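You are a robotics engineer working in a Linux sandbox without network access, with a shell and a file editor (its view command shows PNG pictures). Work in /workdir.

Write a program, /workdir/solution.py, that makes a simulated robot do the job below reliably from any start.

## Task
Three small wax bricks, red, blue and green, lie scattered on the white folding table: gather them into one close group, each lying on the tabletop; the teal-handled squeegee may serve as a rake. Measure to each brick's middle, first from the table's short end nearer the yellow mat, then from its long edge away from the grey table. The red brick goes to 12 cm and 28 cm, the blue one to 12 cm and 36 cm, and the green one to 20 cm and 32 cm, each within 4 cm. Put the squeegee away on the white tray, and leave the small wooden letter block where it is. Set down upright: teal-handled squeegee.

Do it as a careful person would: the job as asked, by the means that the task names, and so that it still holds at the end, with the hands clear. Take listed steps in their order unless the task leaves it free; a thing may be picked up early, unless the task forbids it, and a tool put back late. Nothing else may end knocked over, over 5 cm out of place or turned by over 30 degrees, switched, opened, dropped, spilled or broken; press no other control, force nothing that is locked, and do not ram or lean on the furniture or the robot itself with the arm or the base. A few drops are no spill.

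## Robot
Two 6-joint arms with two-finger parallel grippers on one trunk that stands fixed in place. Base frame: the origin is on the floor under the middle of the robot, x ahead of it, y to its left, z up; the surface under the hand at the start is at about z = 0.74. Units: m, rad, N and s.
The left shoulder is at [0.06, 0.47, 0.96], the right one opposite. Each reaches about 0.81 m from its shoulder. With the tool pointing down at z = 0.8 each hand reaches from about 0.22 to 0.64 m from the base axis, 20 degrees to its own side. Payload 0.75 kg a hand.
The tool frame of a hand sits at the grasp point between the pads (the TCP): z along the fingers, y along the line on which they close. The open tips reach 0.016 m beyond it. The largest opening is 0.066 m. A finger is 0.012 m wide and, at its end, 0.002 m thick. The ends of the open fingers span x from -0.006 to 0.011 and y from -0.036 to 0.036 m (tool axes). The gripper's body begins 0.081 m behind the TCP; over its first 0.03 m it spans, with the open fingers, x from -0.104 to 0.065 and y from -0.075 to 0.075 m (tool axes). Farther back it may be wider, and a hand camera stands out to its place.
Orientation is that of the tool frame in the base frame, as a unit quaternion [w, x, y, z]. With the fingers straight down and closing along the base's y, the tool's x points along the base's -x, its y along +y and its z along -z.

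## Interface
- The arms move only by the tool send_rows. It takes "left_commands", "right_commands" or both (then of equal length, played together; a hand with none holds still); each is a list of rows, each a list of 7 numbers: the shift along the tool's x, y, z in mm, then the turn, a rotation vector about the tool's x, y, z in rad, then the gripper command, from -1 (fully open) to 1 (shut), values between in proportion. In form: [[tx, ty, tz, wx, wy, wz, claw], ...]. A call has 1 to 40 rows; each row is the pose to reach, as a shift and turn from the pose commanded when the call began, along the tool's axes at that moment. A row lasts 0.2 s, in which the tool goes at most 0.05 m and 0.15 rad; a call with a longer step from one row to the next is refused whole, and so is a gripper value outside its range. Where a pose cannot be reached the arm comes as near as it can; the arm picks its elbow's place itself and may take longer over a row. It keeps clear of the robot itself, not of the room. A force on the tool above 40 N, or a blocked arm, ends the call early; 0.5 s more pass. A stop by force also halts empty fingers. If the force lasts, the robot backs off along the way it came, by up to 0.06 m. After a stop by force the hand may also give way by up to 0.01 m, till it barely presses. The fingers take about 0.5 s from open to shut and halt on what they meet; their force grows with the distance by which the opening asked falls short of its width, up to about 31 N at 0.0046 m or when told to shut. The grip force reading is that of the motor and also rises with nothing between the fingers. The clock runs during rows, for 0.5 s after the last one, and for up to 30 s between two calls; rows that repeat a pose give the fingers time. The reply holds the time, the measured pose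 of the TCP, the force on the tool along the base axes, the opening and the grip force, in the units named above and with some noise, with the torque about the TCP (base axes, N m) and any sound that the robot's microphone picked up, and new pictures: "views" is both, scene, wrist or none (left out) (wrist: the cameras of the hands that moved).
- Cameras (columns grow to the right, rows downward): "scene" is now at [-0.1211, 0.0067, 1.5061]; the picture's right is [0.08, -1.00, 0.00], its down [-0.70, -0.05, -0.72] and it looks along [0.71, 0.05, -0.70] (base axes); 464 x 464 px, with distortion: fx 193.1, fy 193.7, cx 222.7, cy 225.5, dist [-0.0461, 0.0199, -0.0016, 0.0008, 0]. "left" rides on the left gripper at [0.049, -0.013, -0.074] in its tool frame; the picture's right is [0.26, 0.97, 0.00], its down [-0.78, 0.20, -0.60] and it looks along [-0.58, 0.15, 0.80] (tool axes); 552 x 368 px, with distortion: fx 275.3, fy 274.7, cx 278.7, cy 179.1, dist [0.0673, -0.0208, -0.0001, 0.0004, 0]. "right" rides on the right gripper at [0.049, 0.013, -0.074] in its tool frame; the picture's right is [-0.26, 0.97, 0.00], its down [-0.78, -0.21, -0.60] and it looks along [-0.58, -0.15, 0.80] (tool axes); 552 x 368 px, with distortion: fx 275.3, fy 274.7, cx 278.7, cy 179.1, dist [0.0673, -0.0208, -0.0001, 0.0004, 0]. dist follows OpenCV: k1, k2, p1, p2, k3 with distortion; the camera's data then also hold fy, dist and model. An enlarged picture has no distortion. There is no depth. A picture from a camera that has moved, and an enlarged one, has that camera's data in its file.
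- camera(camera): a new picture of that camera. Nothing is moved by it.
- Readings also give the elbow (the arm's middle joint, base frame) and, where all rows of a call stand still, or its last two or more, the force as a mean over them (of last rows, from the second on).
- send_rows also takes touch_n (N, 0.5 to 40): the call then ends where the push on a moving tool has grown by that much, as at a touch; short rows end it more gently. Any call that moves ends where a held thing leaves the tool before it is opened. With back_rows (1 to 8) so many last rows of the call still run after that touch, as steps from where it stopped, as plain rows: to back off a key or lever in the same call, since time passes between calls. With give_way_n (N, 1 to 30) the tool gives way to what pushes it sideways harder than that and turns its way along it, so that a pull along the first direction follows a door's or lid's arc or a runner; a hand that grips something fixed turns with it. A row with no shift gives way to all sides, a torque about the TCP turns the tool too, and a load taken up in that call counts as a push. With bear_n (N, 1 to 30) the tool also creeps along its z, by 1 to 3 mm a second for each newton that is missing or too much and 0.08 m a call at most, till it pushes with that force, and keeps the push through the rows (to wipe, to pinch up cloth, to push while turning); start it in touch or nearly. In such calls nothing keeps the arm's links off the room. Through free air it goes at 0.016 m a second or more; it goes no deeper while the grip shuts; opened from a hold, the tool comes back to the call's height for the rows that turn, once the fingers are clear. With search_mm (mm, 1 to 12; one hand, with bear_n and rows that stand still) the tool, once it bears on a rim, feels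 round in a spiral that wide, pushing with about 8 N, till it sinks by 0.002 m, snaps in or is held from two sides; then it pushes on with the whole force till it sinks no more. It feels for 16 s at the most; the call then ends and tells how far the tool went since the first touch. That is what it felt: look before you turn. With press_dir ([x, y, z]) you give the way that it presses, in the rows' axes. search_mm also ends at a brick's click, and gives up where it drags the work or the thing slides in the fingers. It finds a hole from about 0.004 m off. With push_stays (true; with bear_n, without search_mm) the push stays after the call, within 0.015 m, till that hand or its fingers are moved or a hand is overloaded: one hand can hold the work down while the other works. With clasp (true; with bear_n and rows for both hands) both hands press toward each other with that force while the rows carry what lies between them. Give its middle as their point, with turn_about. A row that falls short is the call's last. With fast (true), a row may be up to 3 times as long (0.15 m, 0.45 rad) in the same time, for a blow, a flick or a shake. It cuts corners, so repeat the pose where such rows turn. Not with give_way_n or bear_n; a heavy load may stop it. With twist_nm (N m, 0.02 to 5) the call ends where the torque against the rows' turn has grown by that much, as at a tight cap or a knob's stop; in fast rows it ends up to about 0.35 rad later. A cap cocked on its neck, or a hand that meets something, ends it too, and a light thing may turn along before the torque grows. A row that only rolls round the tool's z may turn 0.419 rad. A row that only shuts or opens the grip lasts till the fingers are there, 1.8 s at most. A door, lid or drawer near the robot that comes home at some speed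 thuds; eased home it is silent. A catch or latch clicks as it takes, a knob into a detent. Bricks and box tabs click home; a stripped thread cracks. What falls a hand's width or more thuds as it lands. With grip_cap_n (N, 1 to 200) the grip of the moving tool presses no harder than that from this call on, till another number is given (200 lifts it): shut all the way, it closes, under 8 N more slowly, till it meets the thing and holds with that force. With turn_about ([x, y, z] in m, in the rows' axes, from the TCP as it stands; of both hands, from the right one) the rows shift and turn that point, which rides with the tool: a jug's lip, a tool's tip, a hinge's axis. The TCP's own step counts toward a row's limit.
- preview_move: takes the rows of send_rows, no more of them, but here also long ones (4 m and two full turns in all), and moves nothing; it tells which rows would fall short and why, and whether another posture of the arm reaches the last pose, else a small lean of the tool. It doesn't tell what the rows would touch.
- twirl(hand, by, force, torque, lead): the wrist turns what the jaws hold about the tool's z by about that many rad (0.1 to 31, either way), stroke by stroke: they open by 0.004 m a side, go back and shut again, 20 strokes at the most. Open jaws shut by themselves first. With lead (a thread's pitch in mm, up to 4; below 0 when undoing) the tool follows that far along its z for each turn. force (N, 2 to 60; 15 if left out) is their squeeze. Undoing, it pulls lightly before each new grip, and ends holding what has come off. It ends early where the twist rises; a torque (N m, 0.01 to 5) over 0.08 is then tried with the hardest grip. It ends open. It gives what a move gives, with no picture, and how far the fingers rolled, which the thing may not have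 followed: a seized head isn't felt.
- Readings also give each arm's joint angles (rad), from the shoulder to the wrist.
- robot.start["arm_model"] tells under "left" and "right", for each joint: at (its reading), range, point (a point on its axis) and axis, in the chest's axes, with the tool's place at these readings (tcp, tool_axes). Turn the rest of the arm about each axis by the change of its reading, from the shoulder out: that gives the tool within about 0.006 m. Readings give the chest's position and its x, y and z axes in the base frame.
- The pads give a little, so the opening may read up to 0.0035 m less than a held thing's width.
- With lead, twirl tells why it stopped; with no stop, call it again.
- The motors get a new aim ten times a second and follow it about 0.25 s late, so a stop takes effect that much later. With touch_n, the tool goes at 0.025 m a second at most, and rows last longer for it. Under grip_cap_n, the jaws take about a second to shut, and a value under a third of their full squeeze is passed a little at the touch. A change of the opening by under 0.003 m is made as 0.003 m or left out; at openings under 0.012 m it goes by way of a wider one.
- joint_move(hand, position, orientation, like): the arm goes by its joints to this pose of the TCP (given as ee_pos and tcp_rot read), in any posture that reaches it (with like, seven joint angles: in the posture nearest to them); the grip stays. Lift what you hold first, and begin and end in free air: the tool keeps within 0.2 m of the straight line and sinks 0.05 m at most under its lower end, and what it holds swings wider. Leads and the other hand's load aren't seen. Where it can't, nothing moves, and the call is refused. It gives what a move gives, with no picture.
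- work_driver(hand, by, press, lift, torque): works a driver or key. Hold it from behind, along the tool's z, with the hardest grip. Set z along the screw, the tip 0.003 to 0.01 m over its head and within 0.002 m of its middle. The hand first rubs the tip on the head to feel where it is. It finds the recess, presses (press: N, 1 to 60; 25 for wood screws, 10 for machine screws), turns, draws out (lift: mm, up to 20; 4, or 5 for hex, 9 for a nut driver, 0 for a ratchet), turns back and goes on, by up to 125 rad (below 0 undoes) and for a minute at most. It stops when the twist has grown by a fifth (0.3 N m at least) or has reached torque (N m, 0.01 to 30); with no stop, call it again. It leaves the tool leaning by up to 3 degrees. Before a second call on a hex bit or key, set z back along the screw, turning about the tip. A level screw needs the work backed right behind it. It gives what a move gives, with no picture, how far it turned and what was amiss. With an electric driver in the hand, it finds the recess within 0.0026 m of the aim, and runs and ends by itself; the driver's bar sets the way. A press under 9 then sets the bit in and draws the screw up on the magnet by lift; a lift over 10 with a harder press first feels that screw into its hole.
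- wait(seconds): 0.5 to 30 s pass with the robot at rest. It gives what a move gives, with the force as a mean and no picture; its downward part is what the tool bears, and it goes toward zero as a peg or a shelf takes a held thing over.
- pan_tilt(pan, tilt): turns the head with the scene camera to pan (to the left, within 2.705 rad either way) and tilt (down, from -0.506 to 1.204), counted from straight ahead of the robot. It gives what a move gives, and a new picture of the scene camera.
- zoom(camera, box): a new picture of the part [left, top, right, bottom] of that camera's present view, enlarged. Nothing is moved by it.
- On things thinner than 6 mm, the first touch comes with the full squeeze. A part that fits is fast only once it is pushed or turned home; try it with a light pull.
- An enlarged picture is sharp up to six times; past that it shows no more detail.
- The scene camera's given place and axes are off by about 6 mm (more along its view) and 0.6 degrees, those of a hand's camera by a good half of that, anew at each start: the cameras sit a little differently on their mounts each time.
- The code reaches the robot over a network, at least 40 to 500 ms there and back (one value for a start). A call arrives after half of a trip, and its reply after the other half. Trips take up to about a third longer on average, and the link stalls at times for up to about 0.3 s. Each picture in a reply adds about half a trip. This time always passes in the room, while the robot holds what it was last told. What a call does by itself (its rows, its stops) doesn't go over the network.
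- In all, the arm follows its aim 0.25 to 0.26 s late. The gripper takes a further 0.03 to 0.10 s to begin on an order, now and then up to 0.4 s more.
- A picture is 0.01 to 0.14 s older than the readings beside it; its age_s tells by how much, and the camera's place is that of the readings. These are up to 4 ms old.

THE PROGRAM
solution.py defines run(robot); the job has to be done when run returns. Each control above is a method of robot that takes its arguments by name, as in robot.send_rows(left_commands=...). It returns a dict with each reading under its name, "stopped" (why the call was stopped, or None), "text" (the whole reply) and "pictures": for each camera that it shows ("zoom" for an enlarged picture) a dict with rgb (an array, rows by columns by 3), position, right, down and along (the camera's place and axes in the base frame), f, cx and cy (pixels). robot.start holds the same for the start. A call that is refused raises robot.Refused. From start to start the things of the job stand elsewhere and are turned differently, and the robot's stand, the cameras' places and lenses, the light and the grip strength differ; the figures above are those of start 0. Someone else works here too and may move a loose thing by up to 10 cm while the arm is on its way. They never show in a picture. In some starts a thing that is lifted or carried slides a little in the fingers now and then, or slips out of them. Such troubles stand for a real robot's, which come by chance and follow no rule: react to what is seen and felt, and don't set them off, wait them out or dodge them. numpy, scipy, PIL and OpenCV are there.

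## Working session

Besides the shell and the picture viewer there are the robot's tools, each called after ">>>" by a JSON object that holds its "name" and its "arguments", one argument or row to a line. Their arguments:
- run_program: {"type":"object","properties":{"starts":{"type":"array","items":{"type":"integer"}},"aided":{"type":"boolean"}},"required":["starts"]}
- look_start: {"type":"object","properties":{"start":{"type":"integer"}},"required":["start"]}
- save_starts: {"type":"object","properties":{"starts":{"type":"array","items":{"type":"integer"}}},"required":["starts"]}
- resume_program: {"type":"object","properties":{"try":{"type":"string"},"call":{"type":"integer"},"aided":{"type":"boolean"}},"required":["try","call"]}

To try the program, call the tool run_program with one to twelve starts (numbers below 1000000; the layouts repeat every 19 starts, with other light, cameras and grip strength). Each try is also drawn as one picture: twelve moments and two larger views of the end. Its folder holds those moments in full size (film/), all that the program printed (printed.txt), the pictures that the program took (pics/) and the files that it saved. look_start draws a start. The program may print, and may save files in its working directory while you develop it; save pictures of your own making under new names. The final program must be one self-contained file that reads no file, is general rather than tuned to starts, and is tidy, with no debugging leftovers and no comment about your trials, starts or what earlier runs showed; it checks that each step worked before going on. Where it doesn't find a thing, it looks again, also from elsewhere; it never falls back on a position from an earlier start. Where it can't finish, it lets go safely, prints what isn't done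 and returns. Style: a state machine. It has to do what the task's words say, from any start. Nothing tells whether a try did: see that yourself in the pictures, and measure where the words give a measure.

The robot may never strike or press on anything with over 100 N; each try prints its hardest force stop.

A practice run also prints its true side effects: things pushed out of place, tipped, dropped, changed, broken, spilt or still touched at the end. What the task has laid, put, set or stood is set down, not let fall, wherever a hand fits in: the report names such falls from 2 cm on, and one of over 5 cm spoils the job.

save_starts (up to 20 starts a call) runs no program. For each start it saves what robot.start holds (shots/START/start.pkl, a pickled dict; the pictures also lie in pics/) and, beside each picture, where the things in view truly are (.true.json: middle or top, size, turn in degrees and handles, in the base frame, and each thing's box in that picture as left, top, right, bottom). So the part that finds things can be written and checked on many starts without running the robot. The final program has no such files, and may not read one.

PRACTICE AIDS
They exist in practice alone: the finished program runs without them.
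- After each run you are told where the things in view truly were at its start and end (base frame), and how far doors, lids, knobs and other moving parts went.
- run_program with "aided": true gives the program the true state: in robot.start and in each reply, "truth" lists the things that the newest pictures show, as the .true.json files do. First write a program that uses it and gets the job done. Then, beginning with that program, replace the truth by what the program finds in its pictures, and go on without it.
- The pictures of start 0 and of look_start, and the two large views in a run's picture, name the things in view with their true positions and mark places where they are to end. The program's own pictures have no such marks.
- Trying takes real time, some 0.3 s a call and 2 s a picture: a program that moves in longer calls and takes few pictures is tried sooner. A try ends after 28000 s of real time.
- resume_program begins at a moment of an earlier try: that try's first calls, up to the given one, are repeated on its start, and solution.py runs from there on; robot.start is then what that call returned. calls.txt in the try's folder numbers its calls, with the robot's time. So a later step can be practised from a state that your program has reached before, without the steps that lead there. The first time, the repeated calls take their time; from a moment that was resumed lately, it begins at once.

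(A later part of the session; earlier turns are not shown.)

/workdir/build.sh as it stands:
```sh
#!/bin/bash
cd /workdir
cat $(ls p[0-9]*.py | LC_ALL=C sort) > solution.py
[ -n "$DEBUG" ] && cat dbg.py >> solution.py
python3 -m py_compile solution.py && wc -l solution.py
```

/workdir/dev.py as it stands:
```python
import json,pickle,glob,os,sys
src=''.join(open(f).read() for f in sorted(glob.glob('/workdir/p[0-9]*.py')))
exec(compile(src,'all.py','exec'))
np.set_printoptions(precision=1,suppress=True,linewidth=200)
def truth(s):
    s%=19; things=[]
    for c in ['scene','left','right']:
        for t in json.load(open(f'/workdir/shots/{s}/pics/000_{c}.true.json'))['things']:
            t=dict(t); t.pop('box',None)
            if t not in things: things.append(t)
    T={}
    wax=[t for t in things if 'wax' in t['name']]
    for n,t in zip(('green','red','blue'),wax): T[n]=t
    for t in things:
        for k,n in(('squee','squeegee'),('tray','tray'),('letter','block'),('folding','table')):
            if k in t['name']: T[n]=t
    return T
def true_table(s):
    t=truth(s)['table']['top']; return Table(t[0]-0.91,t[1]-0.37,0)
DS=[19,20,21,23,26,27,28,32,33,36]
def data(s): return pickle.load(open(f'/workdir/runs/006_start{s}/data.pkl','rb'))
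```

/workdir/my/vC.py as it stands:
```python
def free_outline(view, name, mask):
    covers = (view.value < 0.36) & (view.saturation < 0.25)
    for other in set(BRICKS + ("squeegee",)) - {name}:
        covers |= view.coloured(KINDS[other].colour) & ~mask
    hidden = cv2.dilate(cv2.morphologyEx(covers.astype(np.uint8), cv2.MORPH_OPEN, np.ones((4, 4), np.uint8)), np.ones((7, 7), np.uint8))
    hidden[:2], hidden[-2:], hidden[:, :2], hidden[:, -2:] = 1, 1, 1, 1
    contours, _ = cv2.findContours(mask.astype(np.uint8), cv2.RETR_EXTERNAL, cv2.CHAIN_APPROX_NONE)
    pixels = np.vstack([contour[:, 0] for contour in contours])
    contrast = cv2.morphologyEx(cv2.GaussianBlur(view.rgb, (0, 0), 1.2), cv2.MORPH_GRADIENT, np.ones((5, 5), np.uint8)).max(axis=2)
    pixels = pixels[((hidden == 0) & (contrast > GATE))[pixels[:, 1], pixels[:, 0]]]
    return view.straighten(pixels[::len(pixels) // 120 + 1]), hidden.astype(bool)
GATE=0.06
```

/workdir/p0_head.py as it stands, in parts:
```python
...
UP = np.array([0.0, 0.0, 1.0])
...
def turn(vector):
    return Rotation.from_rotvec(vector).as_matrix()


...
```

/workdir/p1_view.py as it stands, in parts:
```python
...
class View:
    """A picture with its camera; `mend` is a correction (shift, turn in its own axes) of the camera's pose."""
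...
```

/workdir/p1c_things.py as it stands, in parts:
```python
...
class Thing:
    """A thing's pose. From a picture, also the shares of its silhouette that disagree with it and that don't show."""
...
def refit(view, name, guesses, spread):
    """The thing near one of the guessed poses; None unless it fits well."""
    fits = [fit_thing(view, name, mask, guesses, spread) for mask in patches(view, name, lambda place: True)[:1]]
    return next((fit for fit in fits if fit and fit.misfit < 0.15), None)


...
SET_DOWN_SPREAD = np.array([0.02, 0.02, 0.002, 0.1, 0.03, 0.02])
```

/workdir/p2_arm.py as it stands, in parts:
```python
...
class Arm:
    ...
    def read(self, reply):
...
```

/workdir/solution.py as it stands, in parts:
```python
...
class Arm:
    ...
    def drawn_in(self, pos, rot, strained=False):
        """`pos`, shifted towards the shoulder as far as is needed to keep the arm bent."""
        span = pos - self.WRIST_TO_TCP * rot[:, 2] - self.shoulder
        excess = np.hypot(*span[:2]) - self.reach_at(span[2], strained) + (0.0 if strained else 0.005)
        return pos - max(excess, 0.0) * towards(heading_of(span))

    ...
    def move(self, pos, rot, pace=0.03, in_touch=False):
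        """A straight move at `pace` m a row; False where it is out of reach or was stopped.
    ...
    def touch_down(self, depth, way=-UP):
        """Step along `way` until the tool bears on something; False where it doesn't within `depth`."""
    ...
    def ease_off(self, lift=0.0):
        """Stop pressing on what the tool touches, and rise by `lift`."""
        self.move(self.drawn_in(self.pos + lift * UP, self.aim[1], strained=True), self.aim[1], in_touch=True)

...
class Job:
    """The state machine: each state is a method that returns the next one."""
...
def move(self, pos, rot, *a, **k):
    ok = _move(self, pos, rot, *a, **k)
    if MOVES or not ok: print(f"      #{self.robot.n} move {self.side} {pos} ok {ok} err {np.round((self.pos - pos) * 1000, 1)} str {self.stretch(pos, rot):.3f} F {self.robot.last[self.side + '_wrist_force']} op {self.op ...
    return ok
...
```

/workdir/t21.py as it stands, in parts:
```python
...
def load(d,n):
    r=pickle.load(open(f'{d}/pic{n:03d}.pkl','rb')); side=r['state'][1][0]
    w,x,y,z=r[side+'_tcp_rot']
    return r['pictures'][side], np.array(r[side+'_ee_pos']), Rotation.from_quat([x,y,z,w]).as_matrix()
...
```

```bash
cd /workdir && cat p0_head.py p1_view.py p1c_things.py && cat evgate.py && cat dbg.py
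```

```text
"""Gather the three wax bricks at their places on the white table and stand the squeegee on the tray.

The scene camera measures the table and the things on it; a hand's camera steers the last stretch of each approach.
A brick is carried where it can be gripped, slid with the fingertips where it can only be touched, and raked in with
the squeegee where it lies farther still. The states (see Job):

    find_table -> survey (-> search) -> choose -> finish
    choose -> reach -> grip -> carry -> set_down (-> rake -> carry | -> centre) -> let_go -> survey
    choose -> touch -> slide -> survey

A step that fails leads back to survey.
"""
from collections import Counter
from itertools import product

import cv2
import numpy as np
from scipy.optimize import least_squares
from scipy.spatial.transform import Rotation

UP = np.array([0.0, 0.0, 1.0])
TABLE_Z = 0.74


# ------------------------------------------------------------------ geometry

def turn(vector):
    return Rotation.from_rotvec(vector).as_matrix()


def turn_of(matrix):
    return Rotation.from_matrix(matrix).as_rotvec()


def yawed(angle):
    return turn(UP * angle)


def heading_of(vector):
    return float(np.arctan2(vector[1], vector[0]))


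def towards(angle):
    return np.array([np.cos(angle), np.sin(angle), 0.0])


def wrap(angle, period=2 * np.pi):
    return (angle + period / 2) % period - period / 2


def tool_axes(heading, lean=0.0):
    """Fingers down and leaning along `heading`, the way the hand's camera looks."""
    return yawed(heading) @ turn([0.0, np.pi - lean, 0.0])


def flat_distance(a, b):
    return float(np.hypot(a[0] - b[0], a[1] - b[1]))


# -------------------------------------------------------------------- vision

class View:
    """A picture with its camera; `mend` is a correction (shift, turn in its own axes) of the camera's pose."""

    def __init__(self, picture, mend=None):
        self.given_pos = np.array(picture["position"], float)
        self.given_rot = Rotation.from_matrix(np.column_stack([picture["right"], picture["down"], picture["along"]])).as_matrix()
        self.correct(np.zeros(6) if mend is None else mend)
        self.focal = np.array([picture["f"], picture.get("fy", picture["f"])], float)
        self.centre = np.array([picture["cx"], picture["cy"]], float)
        self.dist = np.array(picture.get("dist", np.zeros(5)), float)
        rgb = cv2.GaussianBlur(picture["rgb"].astype(np.float32), (0, 0), 0.6)
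        self.size = np.array(rgb.shape[1::-1])
        some = rgb[::4, ::4].reshape(-1, 3)
        pale = some[np.ptp(some, axis=1) < 0.25 * some.max(axis=1) + 1]
        light = pale.mean(axis=1)
        self.rgb = rgb / np.median(pale[light >= np.percentile(light, 75)], axis=0).astype(np.float32)
        self.hue, self.saturation, self.value = cv2.split(cv2.cvtColor(self.rgb, cv2.COLOR_RGB2HSV))
        self.grey = self.rgb.mean(axis=2)

    def correct(self, mend):
        self.pos = self.given_pos + mend[:3]
        self.rot = self.given_rot @ turn(mend[3:])

    def project(self, points):
        local = (np.asarray(points) - self.pos) @ self.rot
        flat = local[..., :2] / np.maximum(local[..., 2:], 1e-3)
        square = np.minimum((flat ** 2).sum(axis=-1, keepdims=True), 3.0)
        return flat * (1 + self.dist[0] * square + self.dist[1] * square ** 2) * self.focal + self.centre

    def straighten(self, pixels):
        """Pixels as they would lie without distortion, counted from the picture's centre."""
        flat = seen = (np.asarray(pixels, float) - self.centre) / self.focal
        for _ in range(5):
            square = (flat ** 2).sum(axis=-1, keepdims=True)
            flat = seen / (1 + self.dist[0] * square + self.dist[1] * square ** 2)
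        return flat * self.focal

    def on_plane(self, pixels, height):
        flat = self.straighten(pixels) / self.focal
        return self.along_rays(np.concatenate([flat, np.ones_like(flat[..., :1])], axis=-1), height)

    def along_rays(self, rays, height):
        """Where rays, given in the camera's axes, come down to `height`."""
        rays = rays @ self.rot.T
        return self.pos + rays * (height - self.pos[2]) / np.minimum(rays[..., 2:], -1e-3)

    def sample(self, layer, points):
        """The layer's values at a grid of points in the room; nan outside the picture."""
        pixels = self.project(points).astype(np.float32)
        return cv2.remap(layer.astype(np.float32), pixels[..., 0], pixels[..., 1], cv2.INTER_LINEAR,
                         borderMode=cv2.BORDER_CONSTANT, borderValue=np.nan)

    def coloured(self, colour):
        low, high, saturation = colour
        return ((self.hue - low) % 360 < (high - low) % 360) & (self.saturation > saturation) & (self.value > 0.14)

    def silhouette(self, points):
        hull = cv2.convexHull(np.round(self.project(points) * 8).astype(np.int32))
        return cv2.fillConvexPoly(np.zeros(self.grey.shape, np.uint8), hull, 1, shift=3) > 0

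    def box_round(self, points):
        pixels = self.project(points)
        return [int(v) for v in np.clip(np.r_[pixels.min(axis=0), pixels.max(axis=0)], 0, np.tile(self.size - 1, 2))]


class Table:
    """The white table. Places on it count from its near short end and from its right long edge."""

    LENGTH, WIDTH = 1.80, 0.74

    def __init__(self, x, y, yaw):
        self.corner, self.rot = np.array([x, y, TABLE_Z]), yawed(yaw)

    def point(self, along, across, height=0.0):
        return self.corner + np.stack(np.broadcast_arrays(along, across, height), axis=-1) @ self.rot.T

    def patch(self, first, last):
        """The corners of a stretch of the table, with a margin at its sides."""
        return self.point(np.array([first, first, last, last]), np.array([-0.05, self.WIDTH + 0.05] * 2))

    def measure(self, points):
        return (np.asarray(points) - self.corner) @ self.rot


def box_points(size, rounding, middle=(0, 0, 0)):
    signs = np.array([[a, b, c] for a in (-1, 1) for b in (-1, 1) for c in (-1, 1)])
    bulges = np.array([[1, 0, 0], [0, 1, 0], [0, 0, 1], [1, 1, 0], [1, 0, 1], [0, 1, 1]])
    bulges = bulges / np.linalg.norm(bulges, axis=1, keepdims=True)
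    return (signs[:, None] * (np.array(size) / 2 - rounding + rounding * bulges)).reshape(-1, 3) + middle


class Kind:
    """A thing's size (long side first) and the colour (hues from, to, least saturation) and shape of its coloured part."""

    def __init__(self, size, colour=None, shape=None):
        self.size, self.colour, self.shape = np.array(size), colour, shape


BRICK_SIZE = (0.060, 0.044, 0.018)
BRICKS = ("red", "blue", "green")
KINDS = {
    "red": Kind(BRICK_SIZE, (335, 12, 0.30), box_points(BRICK_SIZE, 0.003)),
    "blue": Kind(BRICK_SIZE, (199, 235, 0.25), box_points(BRICK_SIZE, 0.003)),
    "green": Kind(BRICK_SIZE, (70, 140, 0.15), box_points(BRICK_SIZE, 0.003)),
    "squeegee": Kind((0.130, 0.032, 0.070), (165, 200, 0.23), box_points((0.130, 0.032, 0.056), 0.0005, (0, 0, 0.007))),
    "block": Kind((0.050, 0.034, 0.023), (14, 42, 0.16), box_points((0.050, 0.034, 0.023), 0.0005)),
    "tray": Kind((0.160, 0.130, 0.018)),
}


class Thing:
    """A thing's pose. From a picture, also the shares of its silhouette that disagree with it and that don't show."""

    def __init__(self, name, pos, rot, misfit=0.0, unseen=0.0, size=None):
        self.name, self.pos, self.rot, self.misfit, self.unseen = name, pos, rot, misfit, unseen
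        self.size = KINDS[name].size if size is None else np.array(size)

    @property
    def heading(self):
        return heading_of(self.rot[:, 0])

    @property
    def tilt(self):
        return float(np.arccos(np.clip(self.rot[2, 2], -1, 1)))

    @property
    def tipped(self):
        return self.tilt > 0.7

    @property
    def foot(self):
        return self.pos - self.rot[:, 2] * self.size[2] / 2

    @property
    def height(self):
        return float(np.abs(self.rot[2]) @ self.size)

    def clearance(self, points):
        """Distance of each point from the thing's box."""
        outside = np.abs((points - self.pos) @ self.rot) - self.size / 2
        return np.linalg.norm(np.maximum(outside, 0), axis=-1) + np.minimum(outside.max(axis=-1), 0)


def filled_out(view, mask, colour):
    """The mask filled out to the washed-out colour that borders on it, and also over glare; each only where it adds to it."""
    tinted = cv2.connectedComponents(view.coloured((*colour[:2], 0.55 * colour[2])).astype(np.uint8))[1]
    tinted = np.isin(tinted, tinted[mask])
    _, labels, stats, _ = cv2.connectedComponentsWithStats((view.grey > 1.06).astype(np.uint8))
    beside = np.unique(labels[cv2.dilate(mask.astype(np.uint8), np.ones((15, 15), np.uint8)) > 0])
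    glare = np.isin(labels, [i for i in beside if i > 0 and 0.05 < stats[i, cv2.CC_STAT_AREA] / mask.sum() < 8])
    for pixels in (tinted, tinted | glare):
        hull = cv2.convexHull(cv2.findNonZero(pixels.astype(np.uint8)))
        filled = cv2.fillConvexPoly(np.zeros(mask.shape, np.uint8), hull, 1) > 0
        if filled.sum() > 1.1 * mask.sum():
            yield filled
            mask = filled


def patches(view, name, allowed):
    """Masks of what has this thing's colour where `allowed` holds, largest first; parts of one thing are joined."""
    kind = KINDS[name]
    coloured = view.coloured(kind.colour).astype(np.uint8)
    _, labels, stats, middles = cv2.connectedComponentsWithStats(cv2.morphologyEx(coloured, cv2.MORPH_OPEN, np.ones((3, 3), np.uint8)))
    places, areas = view.on_plane(middles, TABLE_Z + kind.size[2] / 2), stats[:, cv2.CC_STAT_AREA]
    left = [i for i in np.argsort(-areas) if i > 0 and areas[i] >= 25 and allowed(places[i])]
    found = []
    while left and len(found) < 3:
        group = [i for i in left if flat_distance(places[i], places[left[0]]) < kind.size[0] and areas[i] > 0.05 * areas[left[0]]]
        left = [i for i in left if i not in group]
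        found.append(np.isin(labels, group))
    return found and found + list(filled_out(view, found[0], kind.colour))


def free_outline(view, name, mask):
    """The mask's outline where it is a true edge: not along the picture's rim, the robot's black parts, other things or a soft sheen."""
    covers = (view.value < 0.36) & (view.saturation < 0.25)
    for other in set(BRICKS + ("squeegee",)) - {name}:
        covers |= view.coloured(KINDS[other].colour) & ~mask
    hidden = cv2.dilate(cv2.morphologyEx(covers.astype(np.uint8), cv2.MORPH_OPEN, np.ones((4, 4), np.uint8)), np.ones((7, 7), np.uint8))
    hidden[:2], hidden[-2:], hidden[:, :2], hidden[:, -2:] = 1, 1, 1, 1
    contours, _ = cv2.findContours(mask.astype(np.uint8), cv2.RETR_EXTERNAL, cv2.CHAIN_APPROX_NONE)
    pixels = np.vstack([contour[:, 0] for contour in contours])
    contrast = cv2.morphologyEx(cv2.GaussianBlur(view.rgb, (0, 0), 1.2), cv2.MORPH_GRADIENT, np.ones((5, 5), np.uint8)).max(axis=2)
    pixels = pixels[((hidden == 0) & (contrast > 0.15))[pixels[:, 1], pixels[:, 0]]]
    return view.straighten(pixels[::len(pixels) // 120 + 1]), hidden.astype(bool)


def outline_errors(view, outline, points):
    """How many pixels each outline point lies outside the silhouette of the convex body of `points`."""
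    local = (points - view.pos) @ view.rot
    flat = local[:, :2] / np.maximum(local[:, 2:], 0.005) * view.focal
    hull = flat[cv2.convexHull(flat.astype(np.float32), returnPoints=False)[:, 0]]
    edges = np.roll(hull, -1, axis=0) - hull
    normals = edges[:, ::-1] * [1, -1] / (np.linalg.norm(edges, axis=1, keepdims=True) + 1e-9)
    return (outline @ normals.T - (normals * hull).sum(axis=1)).max(axis=1) + 0.5


def fit_thing(view, name, mask, guesses, spread):
    """The pose whose silhouette best matches the mask, within about `spread` (shift, turn) of one of the guesses."""
    shape = KINDS[name].shape
    outline, hidden = free_outline(view, name, mask)
    if len(outline) < 20:
        return None

    def pose(change, guess):
        level = yawed(heading_of(guess[1][:, 0]))
        return guess[0] + level @ change[:3], turn(level @ change[3:]) @ guess[1]

    def errors(change, guess):
        pos, rot = pose(change, guess)
        off = outline_errors(view, outline, shape @ rot.T + pos)
        return np.r_[np.sign(off) * np.sqrt(np.log1p(off ** 2)) * np.sqrt(30 / len(off)), change / spread]

    guesses = sorted(guesses, key=lambda guess: np.sum(errors(np.zeros(6), guess) ** 2))[:3]
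    fits = [(least_squares(errors, np.zeros(6), args=(guess,), x_scale=[0.01] * 3 + [0.2] * 3, max_nfev=40), guess) for guess in guesses]
    fit, guess = min(fits, key=lambda pair: pair[0].cost)
    pos, rot = pose(fit.x, guess)
    hidden |= (view.saturation > 0.28) & ~mask
    silhouette = view.silhouette(shape @ rot.T + pos)
    return Thing(name, pos, rot, misfit=((silhouette != mask) & ~hidden).sum() / mask.sum(),
                 unseen=(silhouette & ~mask).sum() / max(silhouette.sum(), 1))


def resting_guesses(view, name, mask, floor, roll):
    lie, coloured_middle = turn([roll, 0, 0]), KINDS[name].shape.mean(axis=0)
    height = floor + np.abs(lie[2]) @ KINDS[name].size / 2
    middle = view.on_plane([columns.mean(), rows.mean()], height + (lie @ coloured_middle)[2])
    return [(middle - rot @ coloured_middle, rot) for rot in turn(np.outer(np.arange(12) * np.pi / 12, UP)) @ lie]


def find_thing(view, name, allowed, spread, floor=TABLE_Z):
    """The thing resting on `floor`, upright or, where that fits much better, on its side; None where nothing fits."""
    def best_fit(roll):
        fits = [fit_thing(view, name, mask, resting_guesses(view, name, mask, floor, roll), spread) for mask in masks]
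        return min((fit for fit in fits if fit and fit.misfit < 0.45), key=lambda fit: fit.misfit + 0.5 * fit.unseen, default=None)

    masks = patches(view, name, allowed)
    upright = best_fit(0.0)
    if upright and upright.misfit < 0.15:
        return upright
    lying = best_fit(np.pi / 2)
    return lying if lying and lying.misfit < (0.4 * upright.misfit if upright else 0.2) else upright


def refit(view, name, guesses, spread):
    """The thing near one of the guessed poses; None unless it fits well."""
    fits = [fit_thing(view, name, mask, guesses, spread) for mask in patches(view, name, lambda place: True)[:1]]
    return next((fit for fit in fits if fit and fit.misfit < 0.15), None)


def has_left(view, thing, allowed):
    """Whether most of what shows of a thing lies outside the place where it was."""
    masks = patches(view, thing.name, allowed)
    was = view.silhouette(box_points(thing.size + 0.008, 0.0) @ thing.rot.T + thing.pos)
    return bool(masks) and (masks[0] & ~was).sum() > max(0.3 * masks[0].sum(), 40)


SCENE_SPREAD = np.array([1, 1, 0.001, 0.004, 0.004, 10])
HAND_SPREAD = np.array([1, 1, 0.008, 0.05, 0.05, 10])
HELD_SPREAD = np.array([0.01, 0.002, 0.03, 0.015, 0.15, 0.015])
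SET_DOWN_SPREAD = np.array([0.02, 0.02, 0.002, 0.1, 0.03, 0.02])
exec(open('dev.py').read())
from multiprocessing import Pool
import random
cv2.setNumThreads(1)
old=free_outline; exec(open('my/vC.py').read()); new=free_outline
files=sorted(sum([glob.glob(f'runs/{p}*/pic*.pkl') for p in ('026','027','028','032')],[]))
def one(f):
    global free_outline
    r=pickle.load(open(f,'rb')); st=r['state']; out=[]
    if not st or st[4] is None: return out
    (cam,p),=r['pictures'].items(); tb=Table(*st[4][0][:2],heading_of(st[4][1][:,0]))
    def on(pl):
        a,c,_=tb.measure(pl); return -0.02<a<0.88 and -0.05<c<Table.WIDTH
    jobs=[]
    if st[0]=='survey' and cam=='zoom':
        v=View(p,st[3]); jobs=[('scene',n,lambda n=n:find_thing(v,n,on,SCENE_SPREAD)) for n in BRICKS+('squeegee','block')]
    elif st[0] in('reach','touch') and cam!='zoom':
        v=View(p); n=st[1][1]; t=Thing(n,*st[2][n]); jobs=[('hand',n,lambda:find_thing(v,n,lambda pl:flat_distance(pl,t.pos)<0.12,HAND_SPREAD,t.pos[2]-t.height/2))]
    elif st[0] in('centre','let_go') and cam=='zoom':
        v=View(p,st[3]); jobs=[('seat','squeegee',lambda:refit(v,'squeegee',[(st[5][0]+0.003*UP,st[5][1])],SET_DOWN_SPREAD))]
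    for k,n,fn in jobs:
        free_outline=old; a=fn(); free_outline=new; b=fn(); out.append((k,n,f,a and (a.pos,a.heading,a.tilt,a.misfit),b and (b.pos,b.heading,b.tilt,b.misfit)))
    return out
with Pool(2) as P: O=sum(P.map(one,files,8),[])
pickle.dump(O,open('my/gate.pkl','wb'))
for k in('scene','hand','seat'):
    D=[]
    for kk,n,f,a,b in O:
        if kk!=k: continue
        if not a or not b:
            if a or b: print(k,n,f,'old',bool(a),'new',bool(b))
            continue
        d=1000*np.linalg.norm(a[0]-b[0]); h=abs(np.degrees(wrap(a[1]-b[1],np.pi))); D.append((d,h,np.degrees(abs(a[2]-b[2]))))
        if d>4 or h>5 or D[-1][2]>4: print(k,n,f,'d %.0f h %.0f tilt %.0f->%.0f mis %.2f->%.2f'%(d,h,np.degrees(a[2]),np.degrees(b[2]),a[3],b[3]))
    print(k,len(D),np.percentile(D,[50,95,99],axis=0).T)


# ---- debugging (development only)
import pickle, time
np.set_printoptions(precision=3, suppress=True, linewidth=200)
class Spy:
    def __init__(self, robot):
        self._r, self.start, self.Refused, self.n, self.clock = robot, robot.start, robot.Refused, 0, 0
        self.truth, self.last, self.state = robot.start.get("truth"), {}, None
        pickle.dump({k: v for k, v in robot.start.items() if k != "pictures"}, open("start.pkl", "wb"))
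    def __getattr__(self, name):
        f = getattr(self._r, name)
        def call(**kw):
            r = f(**kw); self.n += 1
            self.clock = r.get("clock", self.clock)
            if r.get("truth"): self.truth = r["truth"]
            if r.get("stopped"): print(f"   #{self.n} STOPPED", r["stopped"])
            for line in r["text"].splitlines():
                if "sound" in line or "microphone" in line or "heard" in line: print(f"   #{self.n} SOUND", line)
            for k in r:
                if k.startswith(("left_", "right_")): self.last[k] = r[k]
            if r.get("pictures") and SAVE:
                pickle.dump(dict(self.last, state=self.state, **{k: v for k, v in r.items() if k in ("pictures", "truth")}), open(f"pic{self.n:03d}.pkl", "wb"))
            return r
        return call
def _show(t):
    return "None" if t is None else f"{t.name} {t.pos} hd {np.degrees(t.heading):.0f} tilt {np.degrees(t.tilt):.1f} mis {t.misfit:.2f}"
def _run(self):
    state = self.find_table
    while state:
        name = state.__name__
        print(f"[{self.robot.clock:.0f}s #{self.robot.n}] {name}")
        self.robot.state = (name, self.plan and (self.plan.arm.side, self.plan.thing.name), {n: (t.pos, t.rot) for n, t in self.things.items()}, self.mend,
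                            self.table and (self.table.corner, self.table.rot), getattr(self.plan, "target", None) and (self.plan.target.pos, self.plan.target.rot))
        state = state()
        if name == "survey":
            for t in self.things.values(): print("     ", _show(t))
        if name == "choose" and self.plan and state != self.finish:
            p = self.plan
            if isinstance(p, Carry): print("   PLAN carry", p.arm.side, f"lean {np.degrees(p.grip.lean):.0f} cost {p.cost:.1f} final {p.final}{' RAKE %d' % len(p.stroke) if p.stroke else ''}", _show(p.thing), "->", _show(p.target))
            else: print("   PLAN draw", p.arm.side, f"lean {np.degrees(np.arccos(-p.aim_at(p.thing)[1][2,2])):.0f} inward {1000*np.hypot(*p.spot[:2]):.0f} cost {p.cost:.1f}", _show(p.thing), p.shift)
        if name == "grip": print("    opening", self.plan.arm.opening); self.zpick = self.plan.arm.pos[2] - self.plan.thing.pos[2]
        if name == "set_down":
            p = self.plan; print(f"    LAND {p.thing.name} {state.__name__} {1000 * (p.arm.pos[2] - p.grip.tool(p.target.pos + self.offset, p.target.rot)[0][2]):.1f} {1000 * (p.arm.pos[2] - p.target.pos[2] - self.zpick):.1f}")
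Job.run = _run
_glance = Job.glance
def glance(self, *a, **k):
    old = dict(self.things); r = _glance(self, *a, **k)
    for n, t in self.things.items():
        if t is not old.get(n): print(f"    #{self.robot.n} MOVED", _show(old.get(n)), "->", _show(t))
    return r
Job.glance = glance
_slid = Job.slid_by
def slid_by(self, grip):
    r = _slid(self, grip)
    print(f"    #{self.robot.n} {'SLID' if r > 0.012 else 'held'} {r * 1000:.0f} grip {grip.pos * 1000}")
    return r
Job.slid_by = slid_by
_sight = Job.sight
def sight(self, arm, thing, *a, **k):
    s = _sight(self, arm, thing, *a, **k)
    print(f"    #{self.robot.n} sight", _show(s), "" if s is None else f"off {(s.pos - thing.pos) * 1000} up {np.degrees(s.rot[:2, 2])}")
    return s
Job.sight = sight
_asd = Job.as_set_down
def as_set_down(self):
    s = _asd(self); tr = {t["name"]: t for t in (self.robot.truth or [])}
    print(f"    #{self.robot.n} SEAT", _show(s), "" if s is None else f"foot-tray {(s.foot - self.things['tray'].pos)[:2] * 1000}")
    q, t = tr.get("teal-handled squeegee"), tr.get("gesso tray")
    if q and t: print("        TRUE", (np.array(q["centre"]) - t["centre"]) * 1000, "tilt", q.get("tilt"), "askew", (q["yaw"] - t["yaw"]) % 180 - 90)
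    return s
Job.as_set_down = as_set_down
_move = Arm.move
def move(self, pos, rot, *a, **k):
    ok = _move(self, pos, rot, *a, **k)
    if MOVES or not ok: print(f"      #{self.robot.n} move {self.side} {pos} ok {ok} err {np.round((self.pos - pos) * 1000, 1)} str {self.stretch(pos, rot):.3f} F {self.robot.last[self.side + '_wrist_force']} op {self.opening}")
    return ok
Arm.move = move
SAVE, MOVES = True, True
def run(robot):
    import io, sys, contextlib, traceback
    log = io.StringIO()
    with contextlib.redirect_stdout(log):
        try:
            job = Job(Spy(robot)); job.run()
        except Exception:
            print("CRASH", traceback.format_exc())
    open("log.txt", "w").write(log.getvalue())
    pickle.dump((job.robot.truth, {n: (t.pos, t.rot) for n, t in job.things.items()}, job.table and (job.table.corner, job.table.rot)), open("end.pkl", "wb"))
    print("attempts", dict(job.attempts), "\n".join(l[:75] for l in log.getvalue().splitlines() if any(w in l for w in ("RAKE", "CRASH", "Error", "Not done", "MOVED", "STOPPED", "SOUND", "SLID")))[:500])
```

```bash
cd /workdir && export OMP_NUM_THREADS=1 && time python evgate.py 2>&1 | tail -40
```

```text
scene 1370 [[0.  0.1 0.2]
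 [0.  0.  0.2]
 [0.  0.  0. ]]
hand 470 [[0.  0.5 1.3]
 [0.  0.3 0.7]
 [0.  0.6 1.1]]
seat squeegee runs/028_start128/pic176.pkl d 2 h 1 tilt 13->1 mis 0.13->0.05
seat 136 [[0.1 0.9 2.4]
 [0.  0.7 1.8]
 [0.  0.8 1. ]]
real	3m33.347s
user	6m41.752s
sys	0m14.600s
```

```bash
cd /workdir && cat t27.py; cat pk.py; cat seat.py; grep -n "SEAT" runs/028_start128/log.txt
```

```text
exec(open('evseat.py').read().split("if __name__")[0])
ends=[pickle.load(open(c[0]+'/end.pkl','rb'))[1] for c in cases]
def stats(E): E=np.array(E); return 'mean %s sd %s p50/90/max %s'%(E.mean(axis=0),E.std(axis=0),np.percentile(np.linalg.norm(E-E.mean(axis=0),axis=1),[50,90,100]))
for leans in ((0,),(0,-.22,.22)):
  for k in (0,1):
    E=[];T=[]
    for c,e in zip(cases,ends):
        f=fit(c[1][k],SET_DOWN_SPREAD,leans)
        if c[3]: print('222',f); continue
        if not f: print('none',c[0]); continue
        E.append(f[0]+1000*(c[1][1]['state'][2]['tray'][0]-e['squeegee'][0])[:2]); T.append(f[1])
    print(leans,k,stats(E),'tilt',np.sort(T)[-6:])
import sys,pickle,cv2,numpy as np,glob
# pk.py dir cols scale n n n ... : montage of saved pictures
d,cols,sc=sys.argv[1],int(sys.argv[2]),float(sys.argv[3]); L=[]
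for n in sys.argv[4:]:
    dd=d
    if ':' in n: dd,n=n.split(':'); dd=glob.glob(f'runs/*_start{dd}')[-1] if dd.isdigit() else dd
    r=pickle.load(open(f'{dd}/pic{int(n):03d}.pkl','rb'))
    for k,p in r['pictures'].items():
        c=np.zeros((464,552,3),np.uint8); i=p['rgb'][...,::-1]; c[:i.shape[0],:i.shape[1]]=i
        c=cv2.resize(c,None,fx=sc,fy=sc,interpolation=cv2.INTER_AREA); cv2.putText(c,f"{dd.split('start')[-1]}:{n} {r['state'][0] if r.get('state') else ''}",(3,14),0,0.5,(255,0,255),1); L.append(c)
while len(L)%cols: L.append(np.zeros_like(L[0]))
cv2.imwrite('my/a.png',np.vstack([np.hstack(L[i:i+cols]) for i in range(0,len(L),cols)]))
import glob,re,sys,numpy as np
V=lambda s:np.array(s.split(),float)
rows=[]
for f in sorted(sum([glob.glob(f'runs/{p}*/log.txt') for p in sys.argv[1:]],[])):
    st=None;last=None;seq=[];fin=False
    L=open(f).read().splitlines()
    for i,l in enumerate(L):
        m=re.match(r'\[\d+s #\d+\] (\w+)',l)
        if m: st=m.group(1)
        if 'PLAN' in l: fin='final True' in l; seq=[]
        m=re.search(r'#(\d+) SEAT (None|squeegee \[(.*?)\] hd (\S+) tilt (\S+) mis (\S+) foot-tray \[(.*?)\])',l)
        if m:
            seq.append((st,m.group(1),None if m.group(2)=='None' else (float(m.group(4)),float(m.group(5)),V(m.group(7)))))
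            if st=='let_go':
                t=q=None
                for l2 in L[i+1:i+20]:
                    a=re.match(r'\s+tray \[(.*?)\] hd (\S+)',l2); b=re.match(r'\s+squeegee \[(.*?)\] hd (\S+) tilt (\S+)',l2)
                    if a: t=V(a.group(1)),float(a.group(2))
                    if b: q=V(b.group(1)),float(b.group(2)),float(b.group(3))
                s=seq[-1][2]
                on=t and q and np.hypot(*(q[0]-t[0])[:2])<0.07
                if on or s is None or s[1]>4.5: print(f[5:-8],'#'+seq[-1][1],'n',len(seq),'before',seq[-2][2] if len(seq)>1 else '','open',s,'survey',on and (np.round(1000*(q[0]-t[0])[:2]),(q[1]-t[1]+90)%180-90,q[2]))
226:    #176 SEAT squeegee [0.375 0.082 0.778] hd 18 tilt 0.7 mis 0.05 foot-tray [ -19.129 -144.594]
278:    #217 SEAT squeegee [0.397 0.225 0.79 ] hd 54 tilt 1.0 mis 0.04 foot-tray [ 2.829 -0.406]
281:    #220 SEAT squeegee [0.399 0.223 0.79 ] hd 54 tilt 1.3 mis 0.02 foot-tray [ 5.156 -2.526]
```

```bash
cd /workdir && cat p2_arm.py
```

```text
# ----------------------------------------------------------------------- arm

class Arm:
    """Kinematics and motion of one arm, with the joints' friction taken up ahead of each move."""

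    JOINTS = [0, 1, 3, 4, 5, 6]
    FULL_OPENING = 0.066
    WRIST_TO_TCP = 0.2
    ARM_LENGTH = 0.606

    def __init__(self, robot, side):
        self.robot, self.side = robot, side
        start = robot.start
        model = start["arm_model"][side]
        chest, origin = np.array(start["chest axes"]).T, np.array(start["chest position"])
        self.zero = np.array(model["at"])[self.JOINTS]
        self.limits = np.array(model["range"])[self.JOINTS]
        self.points = np.array(model["point"])[self.JOINTS] @ chest.T + origin
        axes = np.array(model["axis"])[self.JOINTS] @ chest.T
        self.axes = axes / np.linalg.norm(axes, axis=1, keepdims=True)
        self.tcp_zero = chest @ model["tcp"] + origin
        self.rot_zero = Rotation.from_matrix(chest @ np.array(model["tool_axes"]).T).as_matrix()
        self.shoulder = self.points[1]
        self.slack = np.zeros(6)
        self.claw = -1.0
        self.read(start)
        self.aim = self.pos, self.rot

    def read(self, reply):
        w, x, y, z = reply[self.side + "_tcp_rot"]
        self.pos = np.array(reply[self.side + "_ee_pos"])
        self.rot = Rotation.from_quat([x, y, z, w]).as_matrix()
        self.joints = np.array(reply[self.side + "_joint angles"])[self.JOINTS]
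        self.opening = reply[self.side + "_opening"]
        self.lifted_by = reply[self.side + "_wrist_force"][2]
        self.stopped = reply["stopped"]

    def forward(self, joints):
        """The tool's place and axes, and the Jacobian."""
        rot, shift, points, axes = np.eye(3), np.zeros(3), [], []
        for point, axis, step in zip(self.points, self.axes, turn(self.axes * (joints - self.zero)[:, None])):
            points.append(rot @ point + shift)
            axes.append(rot @ axis)
            shift = shift + rot @ (point - step @ point)
            rot = rot @ step
        pos = rot @ self.tcp_zero + shift
        return pos, rot @ self.rot_zero, np.vstack([np.cross(axes, pos - np.array(points)).T, np.array(axes).T])

    def inverse(self, pos, rot, seed):
        joints = seed.copy()
        for _ in range(40):
            p, r, jacobian = self.forward(joints)
            error = np.r_[pos - p, turn_of(rot @ r.T)]
            if np.abs(error).max() < 2e-5:
                break
            step = np.linalg.solve(jacobian.T @ jacobian + 1e-6 * np.eye(6), jacobian.T @ error)
            joints += step * min(1.0, 0.4 / np.abs(step).max())
            joints[2] = max(joints[2], 0.15)
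        return joints

    def stretch(self, pos, rot):
        return np.linalg.norm(pos - self.WRIST_TO_TCP * rot[..., 2] - self.shoulder, axis=-1)

    def reach_at(self, rise, strained):
        """How far out the wrist may go at `rise` over the shoulder, with the elbow bent and the shoulder short of its stop."""
        stretch, upper_arm = (0.59, 0.185) if strained else (0.578, 0.23)
        link = self.ARM_LENGTH / 2
        drop = np.clip(link * np.sin(upper_arm) - rise, 0, link)
        return np.minimum(np.sqrt(stretch ** 2 - rise ** 2), link * np.cos(upper_arm) + np.sqrt(link ** 2 - drop ** 2))

    def at_ease(self, pos, rot, strained=False, sideways=False):
        """For a stack of poses: which lie well inside the reach and the wrist's range (if `strained`, only just).

        The wrist bends down, or if allowed `sideways`."""
        span = pos - self.WRIST_TO_TCP * rot[:, :, 2] - self.shoulder
        stretch, bearing = np.linalg.norm(span, axis=1), np.arctan2(span[:, 1], span[:, 0])
        pitch = np.arcsin(span[:, 2] / stretch) - np.arccos(np.minimum(stretch / self.ARM_LENGTH, 1))
        forearm = turn(np.outer(bearing, UP)) @ turn(np.outer(pitch, [0, -1, 0]))
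        along, aside, up = (rot[:, None, :, 2] @ forearm)[:, 0].T
        roll = np.abs(wrap(np.arctan2(-rot[:, 1, 0], -rot[:, 0, 0]) - bearing))
        leaning = rot[:, 2, 2] > -0.99
        if sideways:
            bent = (np.hypot(aside, up) > 0.18) & (up < 0.6 * np.abs(aside))
        else:
            bent = ~leaning | (rot[:, 2, 2] < np.sin(pitch - 0.3 + 0.1 * strained))
        within = (stretch > 0.19) & (np.hypot(span[:, 0], span[:, 1]) < self.reach_at(span[:, 2], strained))
        return within & bent & (along > -0.416) & (roll < np.where(leaning, 2.0, 2.75))

    def drawn_in(self, pos, rot, strained=False):
        """`pos`, shifted towards the shoulder as far as is needed to keep the arm bent."""
        span = pos - self.WRIST_TO_TCP * rot[:, 2] - self.shoulder
        excess = np.hypot(*span[:2]) - self.reach_at(span[2], strained) + (0.0 if strained else 0.005)
        return pos - max(excess, 0.0) * towards(heading_of(span))

    def posture(self, pos, rot):
        """Joint angles for a pose, elbow up and wrist bent down or sideways; None where it is out of reach."""
        if not 0.15 < self.stretch(pos, rot) < 0.595:
            return None
        wrist = pos - self.WRIST_TO_TCP * rot[:, 2]
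        swing = wrap(heading_of(wrist - self.shoulder) - heading_of(self.points[4] - self.shoulder))
        seed = self.zero.copy()
        seed[0] += swing * self.axes[0, 2]
        seed[5] += turn_of((yawed(swing) @ self.rot_zero).T @ rot)[2] * (self.axes[5] @ self.rot_zero[:, 2])
        joints = self.inverse(pos, rot, seed)
        joints[[3, 5]] = wrap(joints[[3, 5]] + np.pi * (joints[4] < 0))
        joints[4] = abs(joints[4])
        inside = np.all(joints > self.limits[:, 0] + 0.01) and np.all(joints < self.limits[:, 1] - 0.01)
        return joints if inside and joints[4] > 0.08 and abs(joints[3]) < 2.4 else None

    def _slack_range(self, pos):
        """How far each joint's command must lead before the joint follows, backward and forward."""
        shoulder = 0.002 + 0.048 * min(flat_distance(pos, self.shoulder), 0.58)
        return (-np.array([0.002, shoulder, 0.008, 0.003, 0.004, 0.003]),
                np.array([0.002, 0.010, 0.010, 0.003, 0.004, 0.003]))

    def _send(self, rows):
        try:
            self.read(self.robot.send_rows(**{self.side + "_commands": [[float(v) for v in row] for row in rows]}))
        except self.robot.Refused:
            self.stopped = "refused"
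        if self.stopped:
            self.slack[:] = 0.0
            self.aim = self.pos, self.rot

    def move(self, pos, rot, pace=0.03, in_touch=False):
        """A straight move at `pace` m a row; False where it is out of reach or was stopped.

        In free air it counts from the reading, which takes out the last move's error; in touch from the last aim."""
        goal = self.posture(pos, rot)
        if goal is None:
            return False
        here, turned = self.aim if in_touch else (self.pos, self.rot)
        joints = start = self.inverse(here, turned, self.joints)
        count = int(max(np.linalg.norm(pos - here) / pace, np.abs(goal - start)[[0, 3, 5]].sum() / 0.11,
                        np.linalg.norm(turn_of(turned.T @ rot)) / 0.09)) + 1
        aims = [self.forward(joints + self.slack)[:2]]
        for share in np.arange(1, count + 1) / count:
            place = here + share * (pos - here)
            reached = self.inverse(place, self.forward(start + share * (goal - start))[1], joints)
            self.slack = np.clip(self.slack + 12 * (reached - joints), *self._slack_range(place))
            joints = reached
            (p, r), (q, s) = aims[-1], self.forward(joints + self.slack)[:2]
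            parts = int(max(np.linalg.norm(q - p) / 0.045, np.linalg.norm(turn_of(r.T @ s)) / 0.135)) + 1
            aims += [(p + (q - p) * k / parts, r @ turn(turn_of(r.T @ s) * k / parts)) for k in range(1, parts + 1)]
        self.aim = pos, rot
        for first in range(0, len(aims) - 1, 20):
            p, r = aims[first]
            self._send([[*(1000 * r.T @ (q - p)), *turn_of(r.T @ s), self.claw] for q, s in aims[first + 1:first + 21]])
            if self.stopped:
                return False
        return True

    def touch_down(self, depth, way=-UP):
        """Step along `way` until the tool bears on something; False where it doesn't within `depth`."""
        free = np.clip(self.lifted_by, 4.0, 6.5)
        count = int(np.ceil(depth / 0.003))
        for _ in range(count):
            pos, rot = self.aim
            if not self.move(self.drawn_in(pos + depth / count * way, rot, strained=True), rot, in_touch=True):
                return bool(self.stopped)
            if self.lifted_by > free + 4.0 or self.pos[2] - self.aim[0][2] > 0.015:
                return True
        return False

    def ease_off(self, lift=0.0):
        """Stop pressing on what the tool touches, and rise by `lift`."""
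        self.move(self.drawn_in(self.pos + lift * UP, self.aim[1], strained=True), self.aim[1], in_touch=True)

    def settle(self, pos, rot, pace=0.03):
        """Move, and correct once what the soft joints leave over."""
        return self.move(pos, rot, pace) and (np.linalg.norm(self.pos - pos) < 0.005 or self.move(pos, rot, pace))

    def set_opening(self, width):
        self.claw = float(np.clip(1 - 2 * width / self.FULL_OPENING, -1, 1))
        self._send([[0] * 6 + [self.claw]] * 2)
```

```bash
cd /workdir && cat > t28.py <<'E'
exec(open('dev.py').read())
from multiprocessing import Pool
cv2.setNumThreads(1)
files=sorted(sum([glob.glob(f'runs/{p}*/pic*.pkl') for p in ('024','025','026','027','028','032','033','034')],[]))
def one(f):
    r=pickle.load(open(f,'rb')); st=r.get('state')
    if not st or len(st)<6 or st[0]!='let_go' or 'zoom' not in r['pictures']: return None
    v=View(r['pictures']['zoom'],st[3]); t=Thing('squeegee',*st[5])
    leaning = t.rot @ turn(np.outer([0, -0.22, 0.22], [1, 0, 0]))
    g=[(t.foot + 0.003 * UP + rot[:, 2] * t.size[2] / 2, rot) for rot in leaning]
    s=refit(v,'squeegee',g,SET_DOWN_SPREAD)
    return f, s and (round(np.degrees(s.tilt),1),round(s.misfit,2)), round(t.pos[2],3)
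with Pool(2) as P: O=[o for o in P.map(one,files,16) if o]
print(len(O))
for o in O:
    if not o[1] or o[1][0]>3: print(o)
E
export OMP_NUM_THREADS=1; time python t28.py; python pk.py runs/028_start128 1 1.5 176
```

```text
167
('runs/024_start84/pic088.pkl', None, np.float64(0.775))
('runs/034_start222/pic257.pkl', (np.float64(8.7), np.float64(0.03)), np.float64(0.787))
real	0m11.162s
user	0m13.455s
sys	0m2.937s
```

View /workdir/my/a.png

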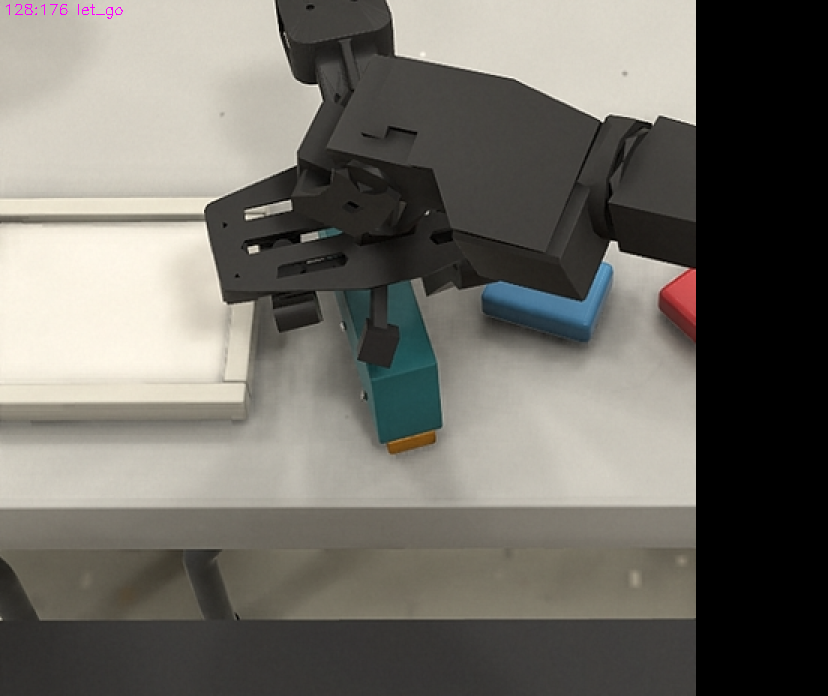

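```bash
cd /workdir && DEBUG=1 ./build.sh && cat >> solution.py <<'E'

Job.TO_MOVE = ("squeegee",)
_centre = Job.centre
def centre(self):
    _centre(self)
    if not getattr(self, "spoiled", 0):
        self.spoiled = 1
        t = self.plan.target
        k = int(abs(self.robot.start["left_ee_pos"][0]) * 1e4) % 2 * 2 - 1
        arm = self.plan.arm
        print("   SPOIL", k)
        arm.ease_off(0.016)
        arm.move(arm.drawn_in(arm.pos + k * 0.016 * t.rot[:, 1], arm.aim[1], strained=True), arm.aim[1])
        arm.touch_down(0.03)
    return self.let_go
Job.centre = centre
E
cat p1d_tray.py; grep -n "def goal" -A14 p3_plan.py; grep -n "tray" p3_plan.py
```

```text
1481 solution.py


def find_tray(view, table, known=None):
    """The white tray: a light rim with shade outside it and a dark wall inside it.

    Where it is `known` to have stood, less of it needs to show."""
    cell, half = 0.002, 290
    length, width, height = KINDS["tray"].size
    offsets = np.arange(-half, half + 1) * cell
    along, across = np.meshgrid(0.38 + offsets, Table.WIDTH / 2 + offsets)
    pale = np.where((view.value < 0.36) | ((view.saturation > 0.25) & view.coloured((60, 15, 0.25))), np.nan, view.grey)
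    top = view.sample(pale, table.point(along, across, height))
    weight = ((along > 0.02) & (along < 0.8) & (across > 0.02) & (across < Table.WIDTH - 0.02)).astype(np.float32)
    if known:
        weight *= 1 + (np.linalg.norm(table.point(along, across, height / 2) - known.pos, axis=-1) < 0.012)
    best = (0.0, None, None)
    for degrees in range(0, 180, 3):
        spin = cv2.getRotationMatrix2D((half, half), degrees, 1)
        grey = cv2.warpAffine(top, spin, top.shape, borderValue=np.nan)
        score = np.zeros_like(grey)
        for axis, reach, side in ((1, length / 2, width), (0, width / 2, length)):
            for sign in (-1, 1):
                outside, rim, wall, floor = (np.roll(grey, -sign * round((reach - inward) / cell), axis)
                                             for inward in (-0.004, 0.005, 0.013, 0.021))
                evidence = np.clip(rim - outside, -0.04, 0.1) + np.clip(np.minimum(rim, floor) - wall, -0.02, 0.1)
                span = int((side - 0.03) / cell) | 1
                score += cv2.blur(np.nan_to_num(evidence), (1, span) if axis else (span, 1))
        score *= cv2.warpAffine(weight, spin, top.shape)
        row, column = np.unravel_index(score.argmax(), score.shape)
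        if score[row, column] > best[0]:
            best = (score[row, column], (cv2.invertAffineTransform(spin) @ [column, row, 1] - half) * cell, np.radians(degrees))
    score, shift, heading = best
    if score < 0.3:
        return None
    return Thing("tray", table.point(0.38 + shift[0], Table.WIDTH / 2 + shift[1], height / 2), table.rot @ yawed(heading))
176:    def goal(self, name):
177-        if name in GOALS:
178-            return self.table.point(*GOALS[name], BRICK_SIZE[2] / 2)
179-        return np.r_[self.things["tray"].pos[:2], TABLE_Z + TRAY_FLOOR + KINDS[name].size[2] / 2]
180-
181-    def grips(self, name):
182-        holds = ((0, 0), (12, 0), (24, 0), (34, 0), (44, 0.045)) if name == "squeegee" else ((0, 0), (15, 0), (25, 0), (35, 0))
183-        return [Grip(arm, name, np.radians(lean), back) for arm in self.arms for lean, back in holds]
184-
185:    def goal_poses(self, name, headings=np.arange(24) * np.pi / 12):
186-        if name == "squeegee":
187-            askew = np.radians([-33, -20, 0, 20, 33])
188-            headings = self.things["tray"].heading + np.r_[askew, askew + np.pi]
189-            return Poses(name, [self.goal(name)], headings, [0, 0.5, 0.8, 0.5, 0] * 2, self.obstacles(name, "tray"))
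190-        shifts = [np.zeros(3)] + [radius * towards(a) for radius in (0.007, 0.014) for a in np.arange(8) * np.pi / 4]
191-        costs = np.add.outer(150 * np.linalg.norm(shifts, axis=1), 0.1 * np.abs(np.sin(2 * np.array(headings))))
192-        return Poses(name, self.goal(name) + shifts, headings, costs, self.obstacles(name))
193-
194-    def free_poses(self, name, places, costs, headings=np.arange(18) * np.pi / 9):
195-        """Poses on the tabletop that leave the other things and their goals free."""
196-        inside = self.from_edge(places) > KINDS[name].size[0] / 2 + 0.015
197-        goals = [Thing(other, self.goal(other), np.eye(3), size=(0.06, 0.06, 0.018)) for other in BRICKS if other != name
198-                 and not (other in self.things and flat_distance(self.things[other].pos, self.goal(other)) < 0.04)]
199-        return Poses(name, places[inside], headings, np.repeat(costs[inside], len(headings)), self.obstacles(name) + goals)
168:    def over_tray(self, pos):
169:        tray = self.things.get("tray")
170:        return tray is not None and tray.clearance(np.r_[pos[:2], tray.pos[2]]) < 0
179:        return np.r_[self.things["tray"].pos[:2], TABLE_Z + TRAY_FLOOR + KINDS[name].size[2] / 2]
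188:            headings = self.things["tray"].heading + np.r_[askew, askew + np.pi]
189:            return Poses(name, [self.goal(name)], headings, [0, 0.5, 0.8, 0.5, 0] * 2, self.obstacles(name, "tray"))
214:        obstacles = self.obstacles(grip.name, "tray" if self.over_tray(thing.pos) else None)
327:        slides = name in BRICKS and not self.over_tray(self.things[name].pos)
358:        return "squeegee", self.next_move("squeegee") if "squeegee" in pending and "tray" in self.things else None
```

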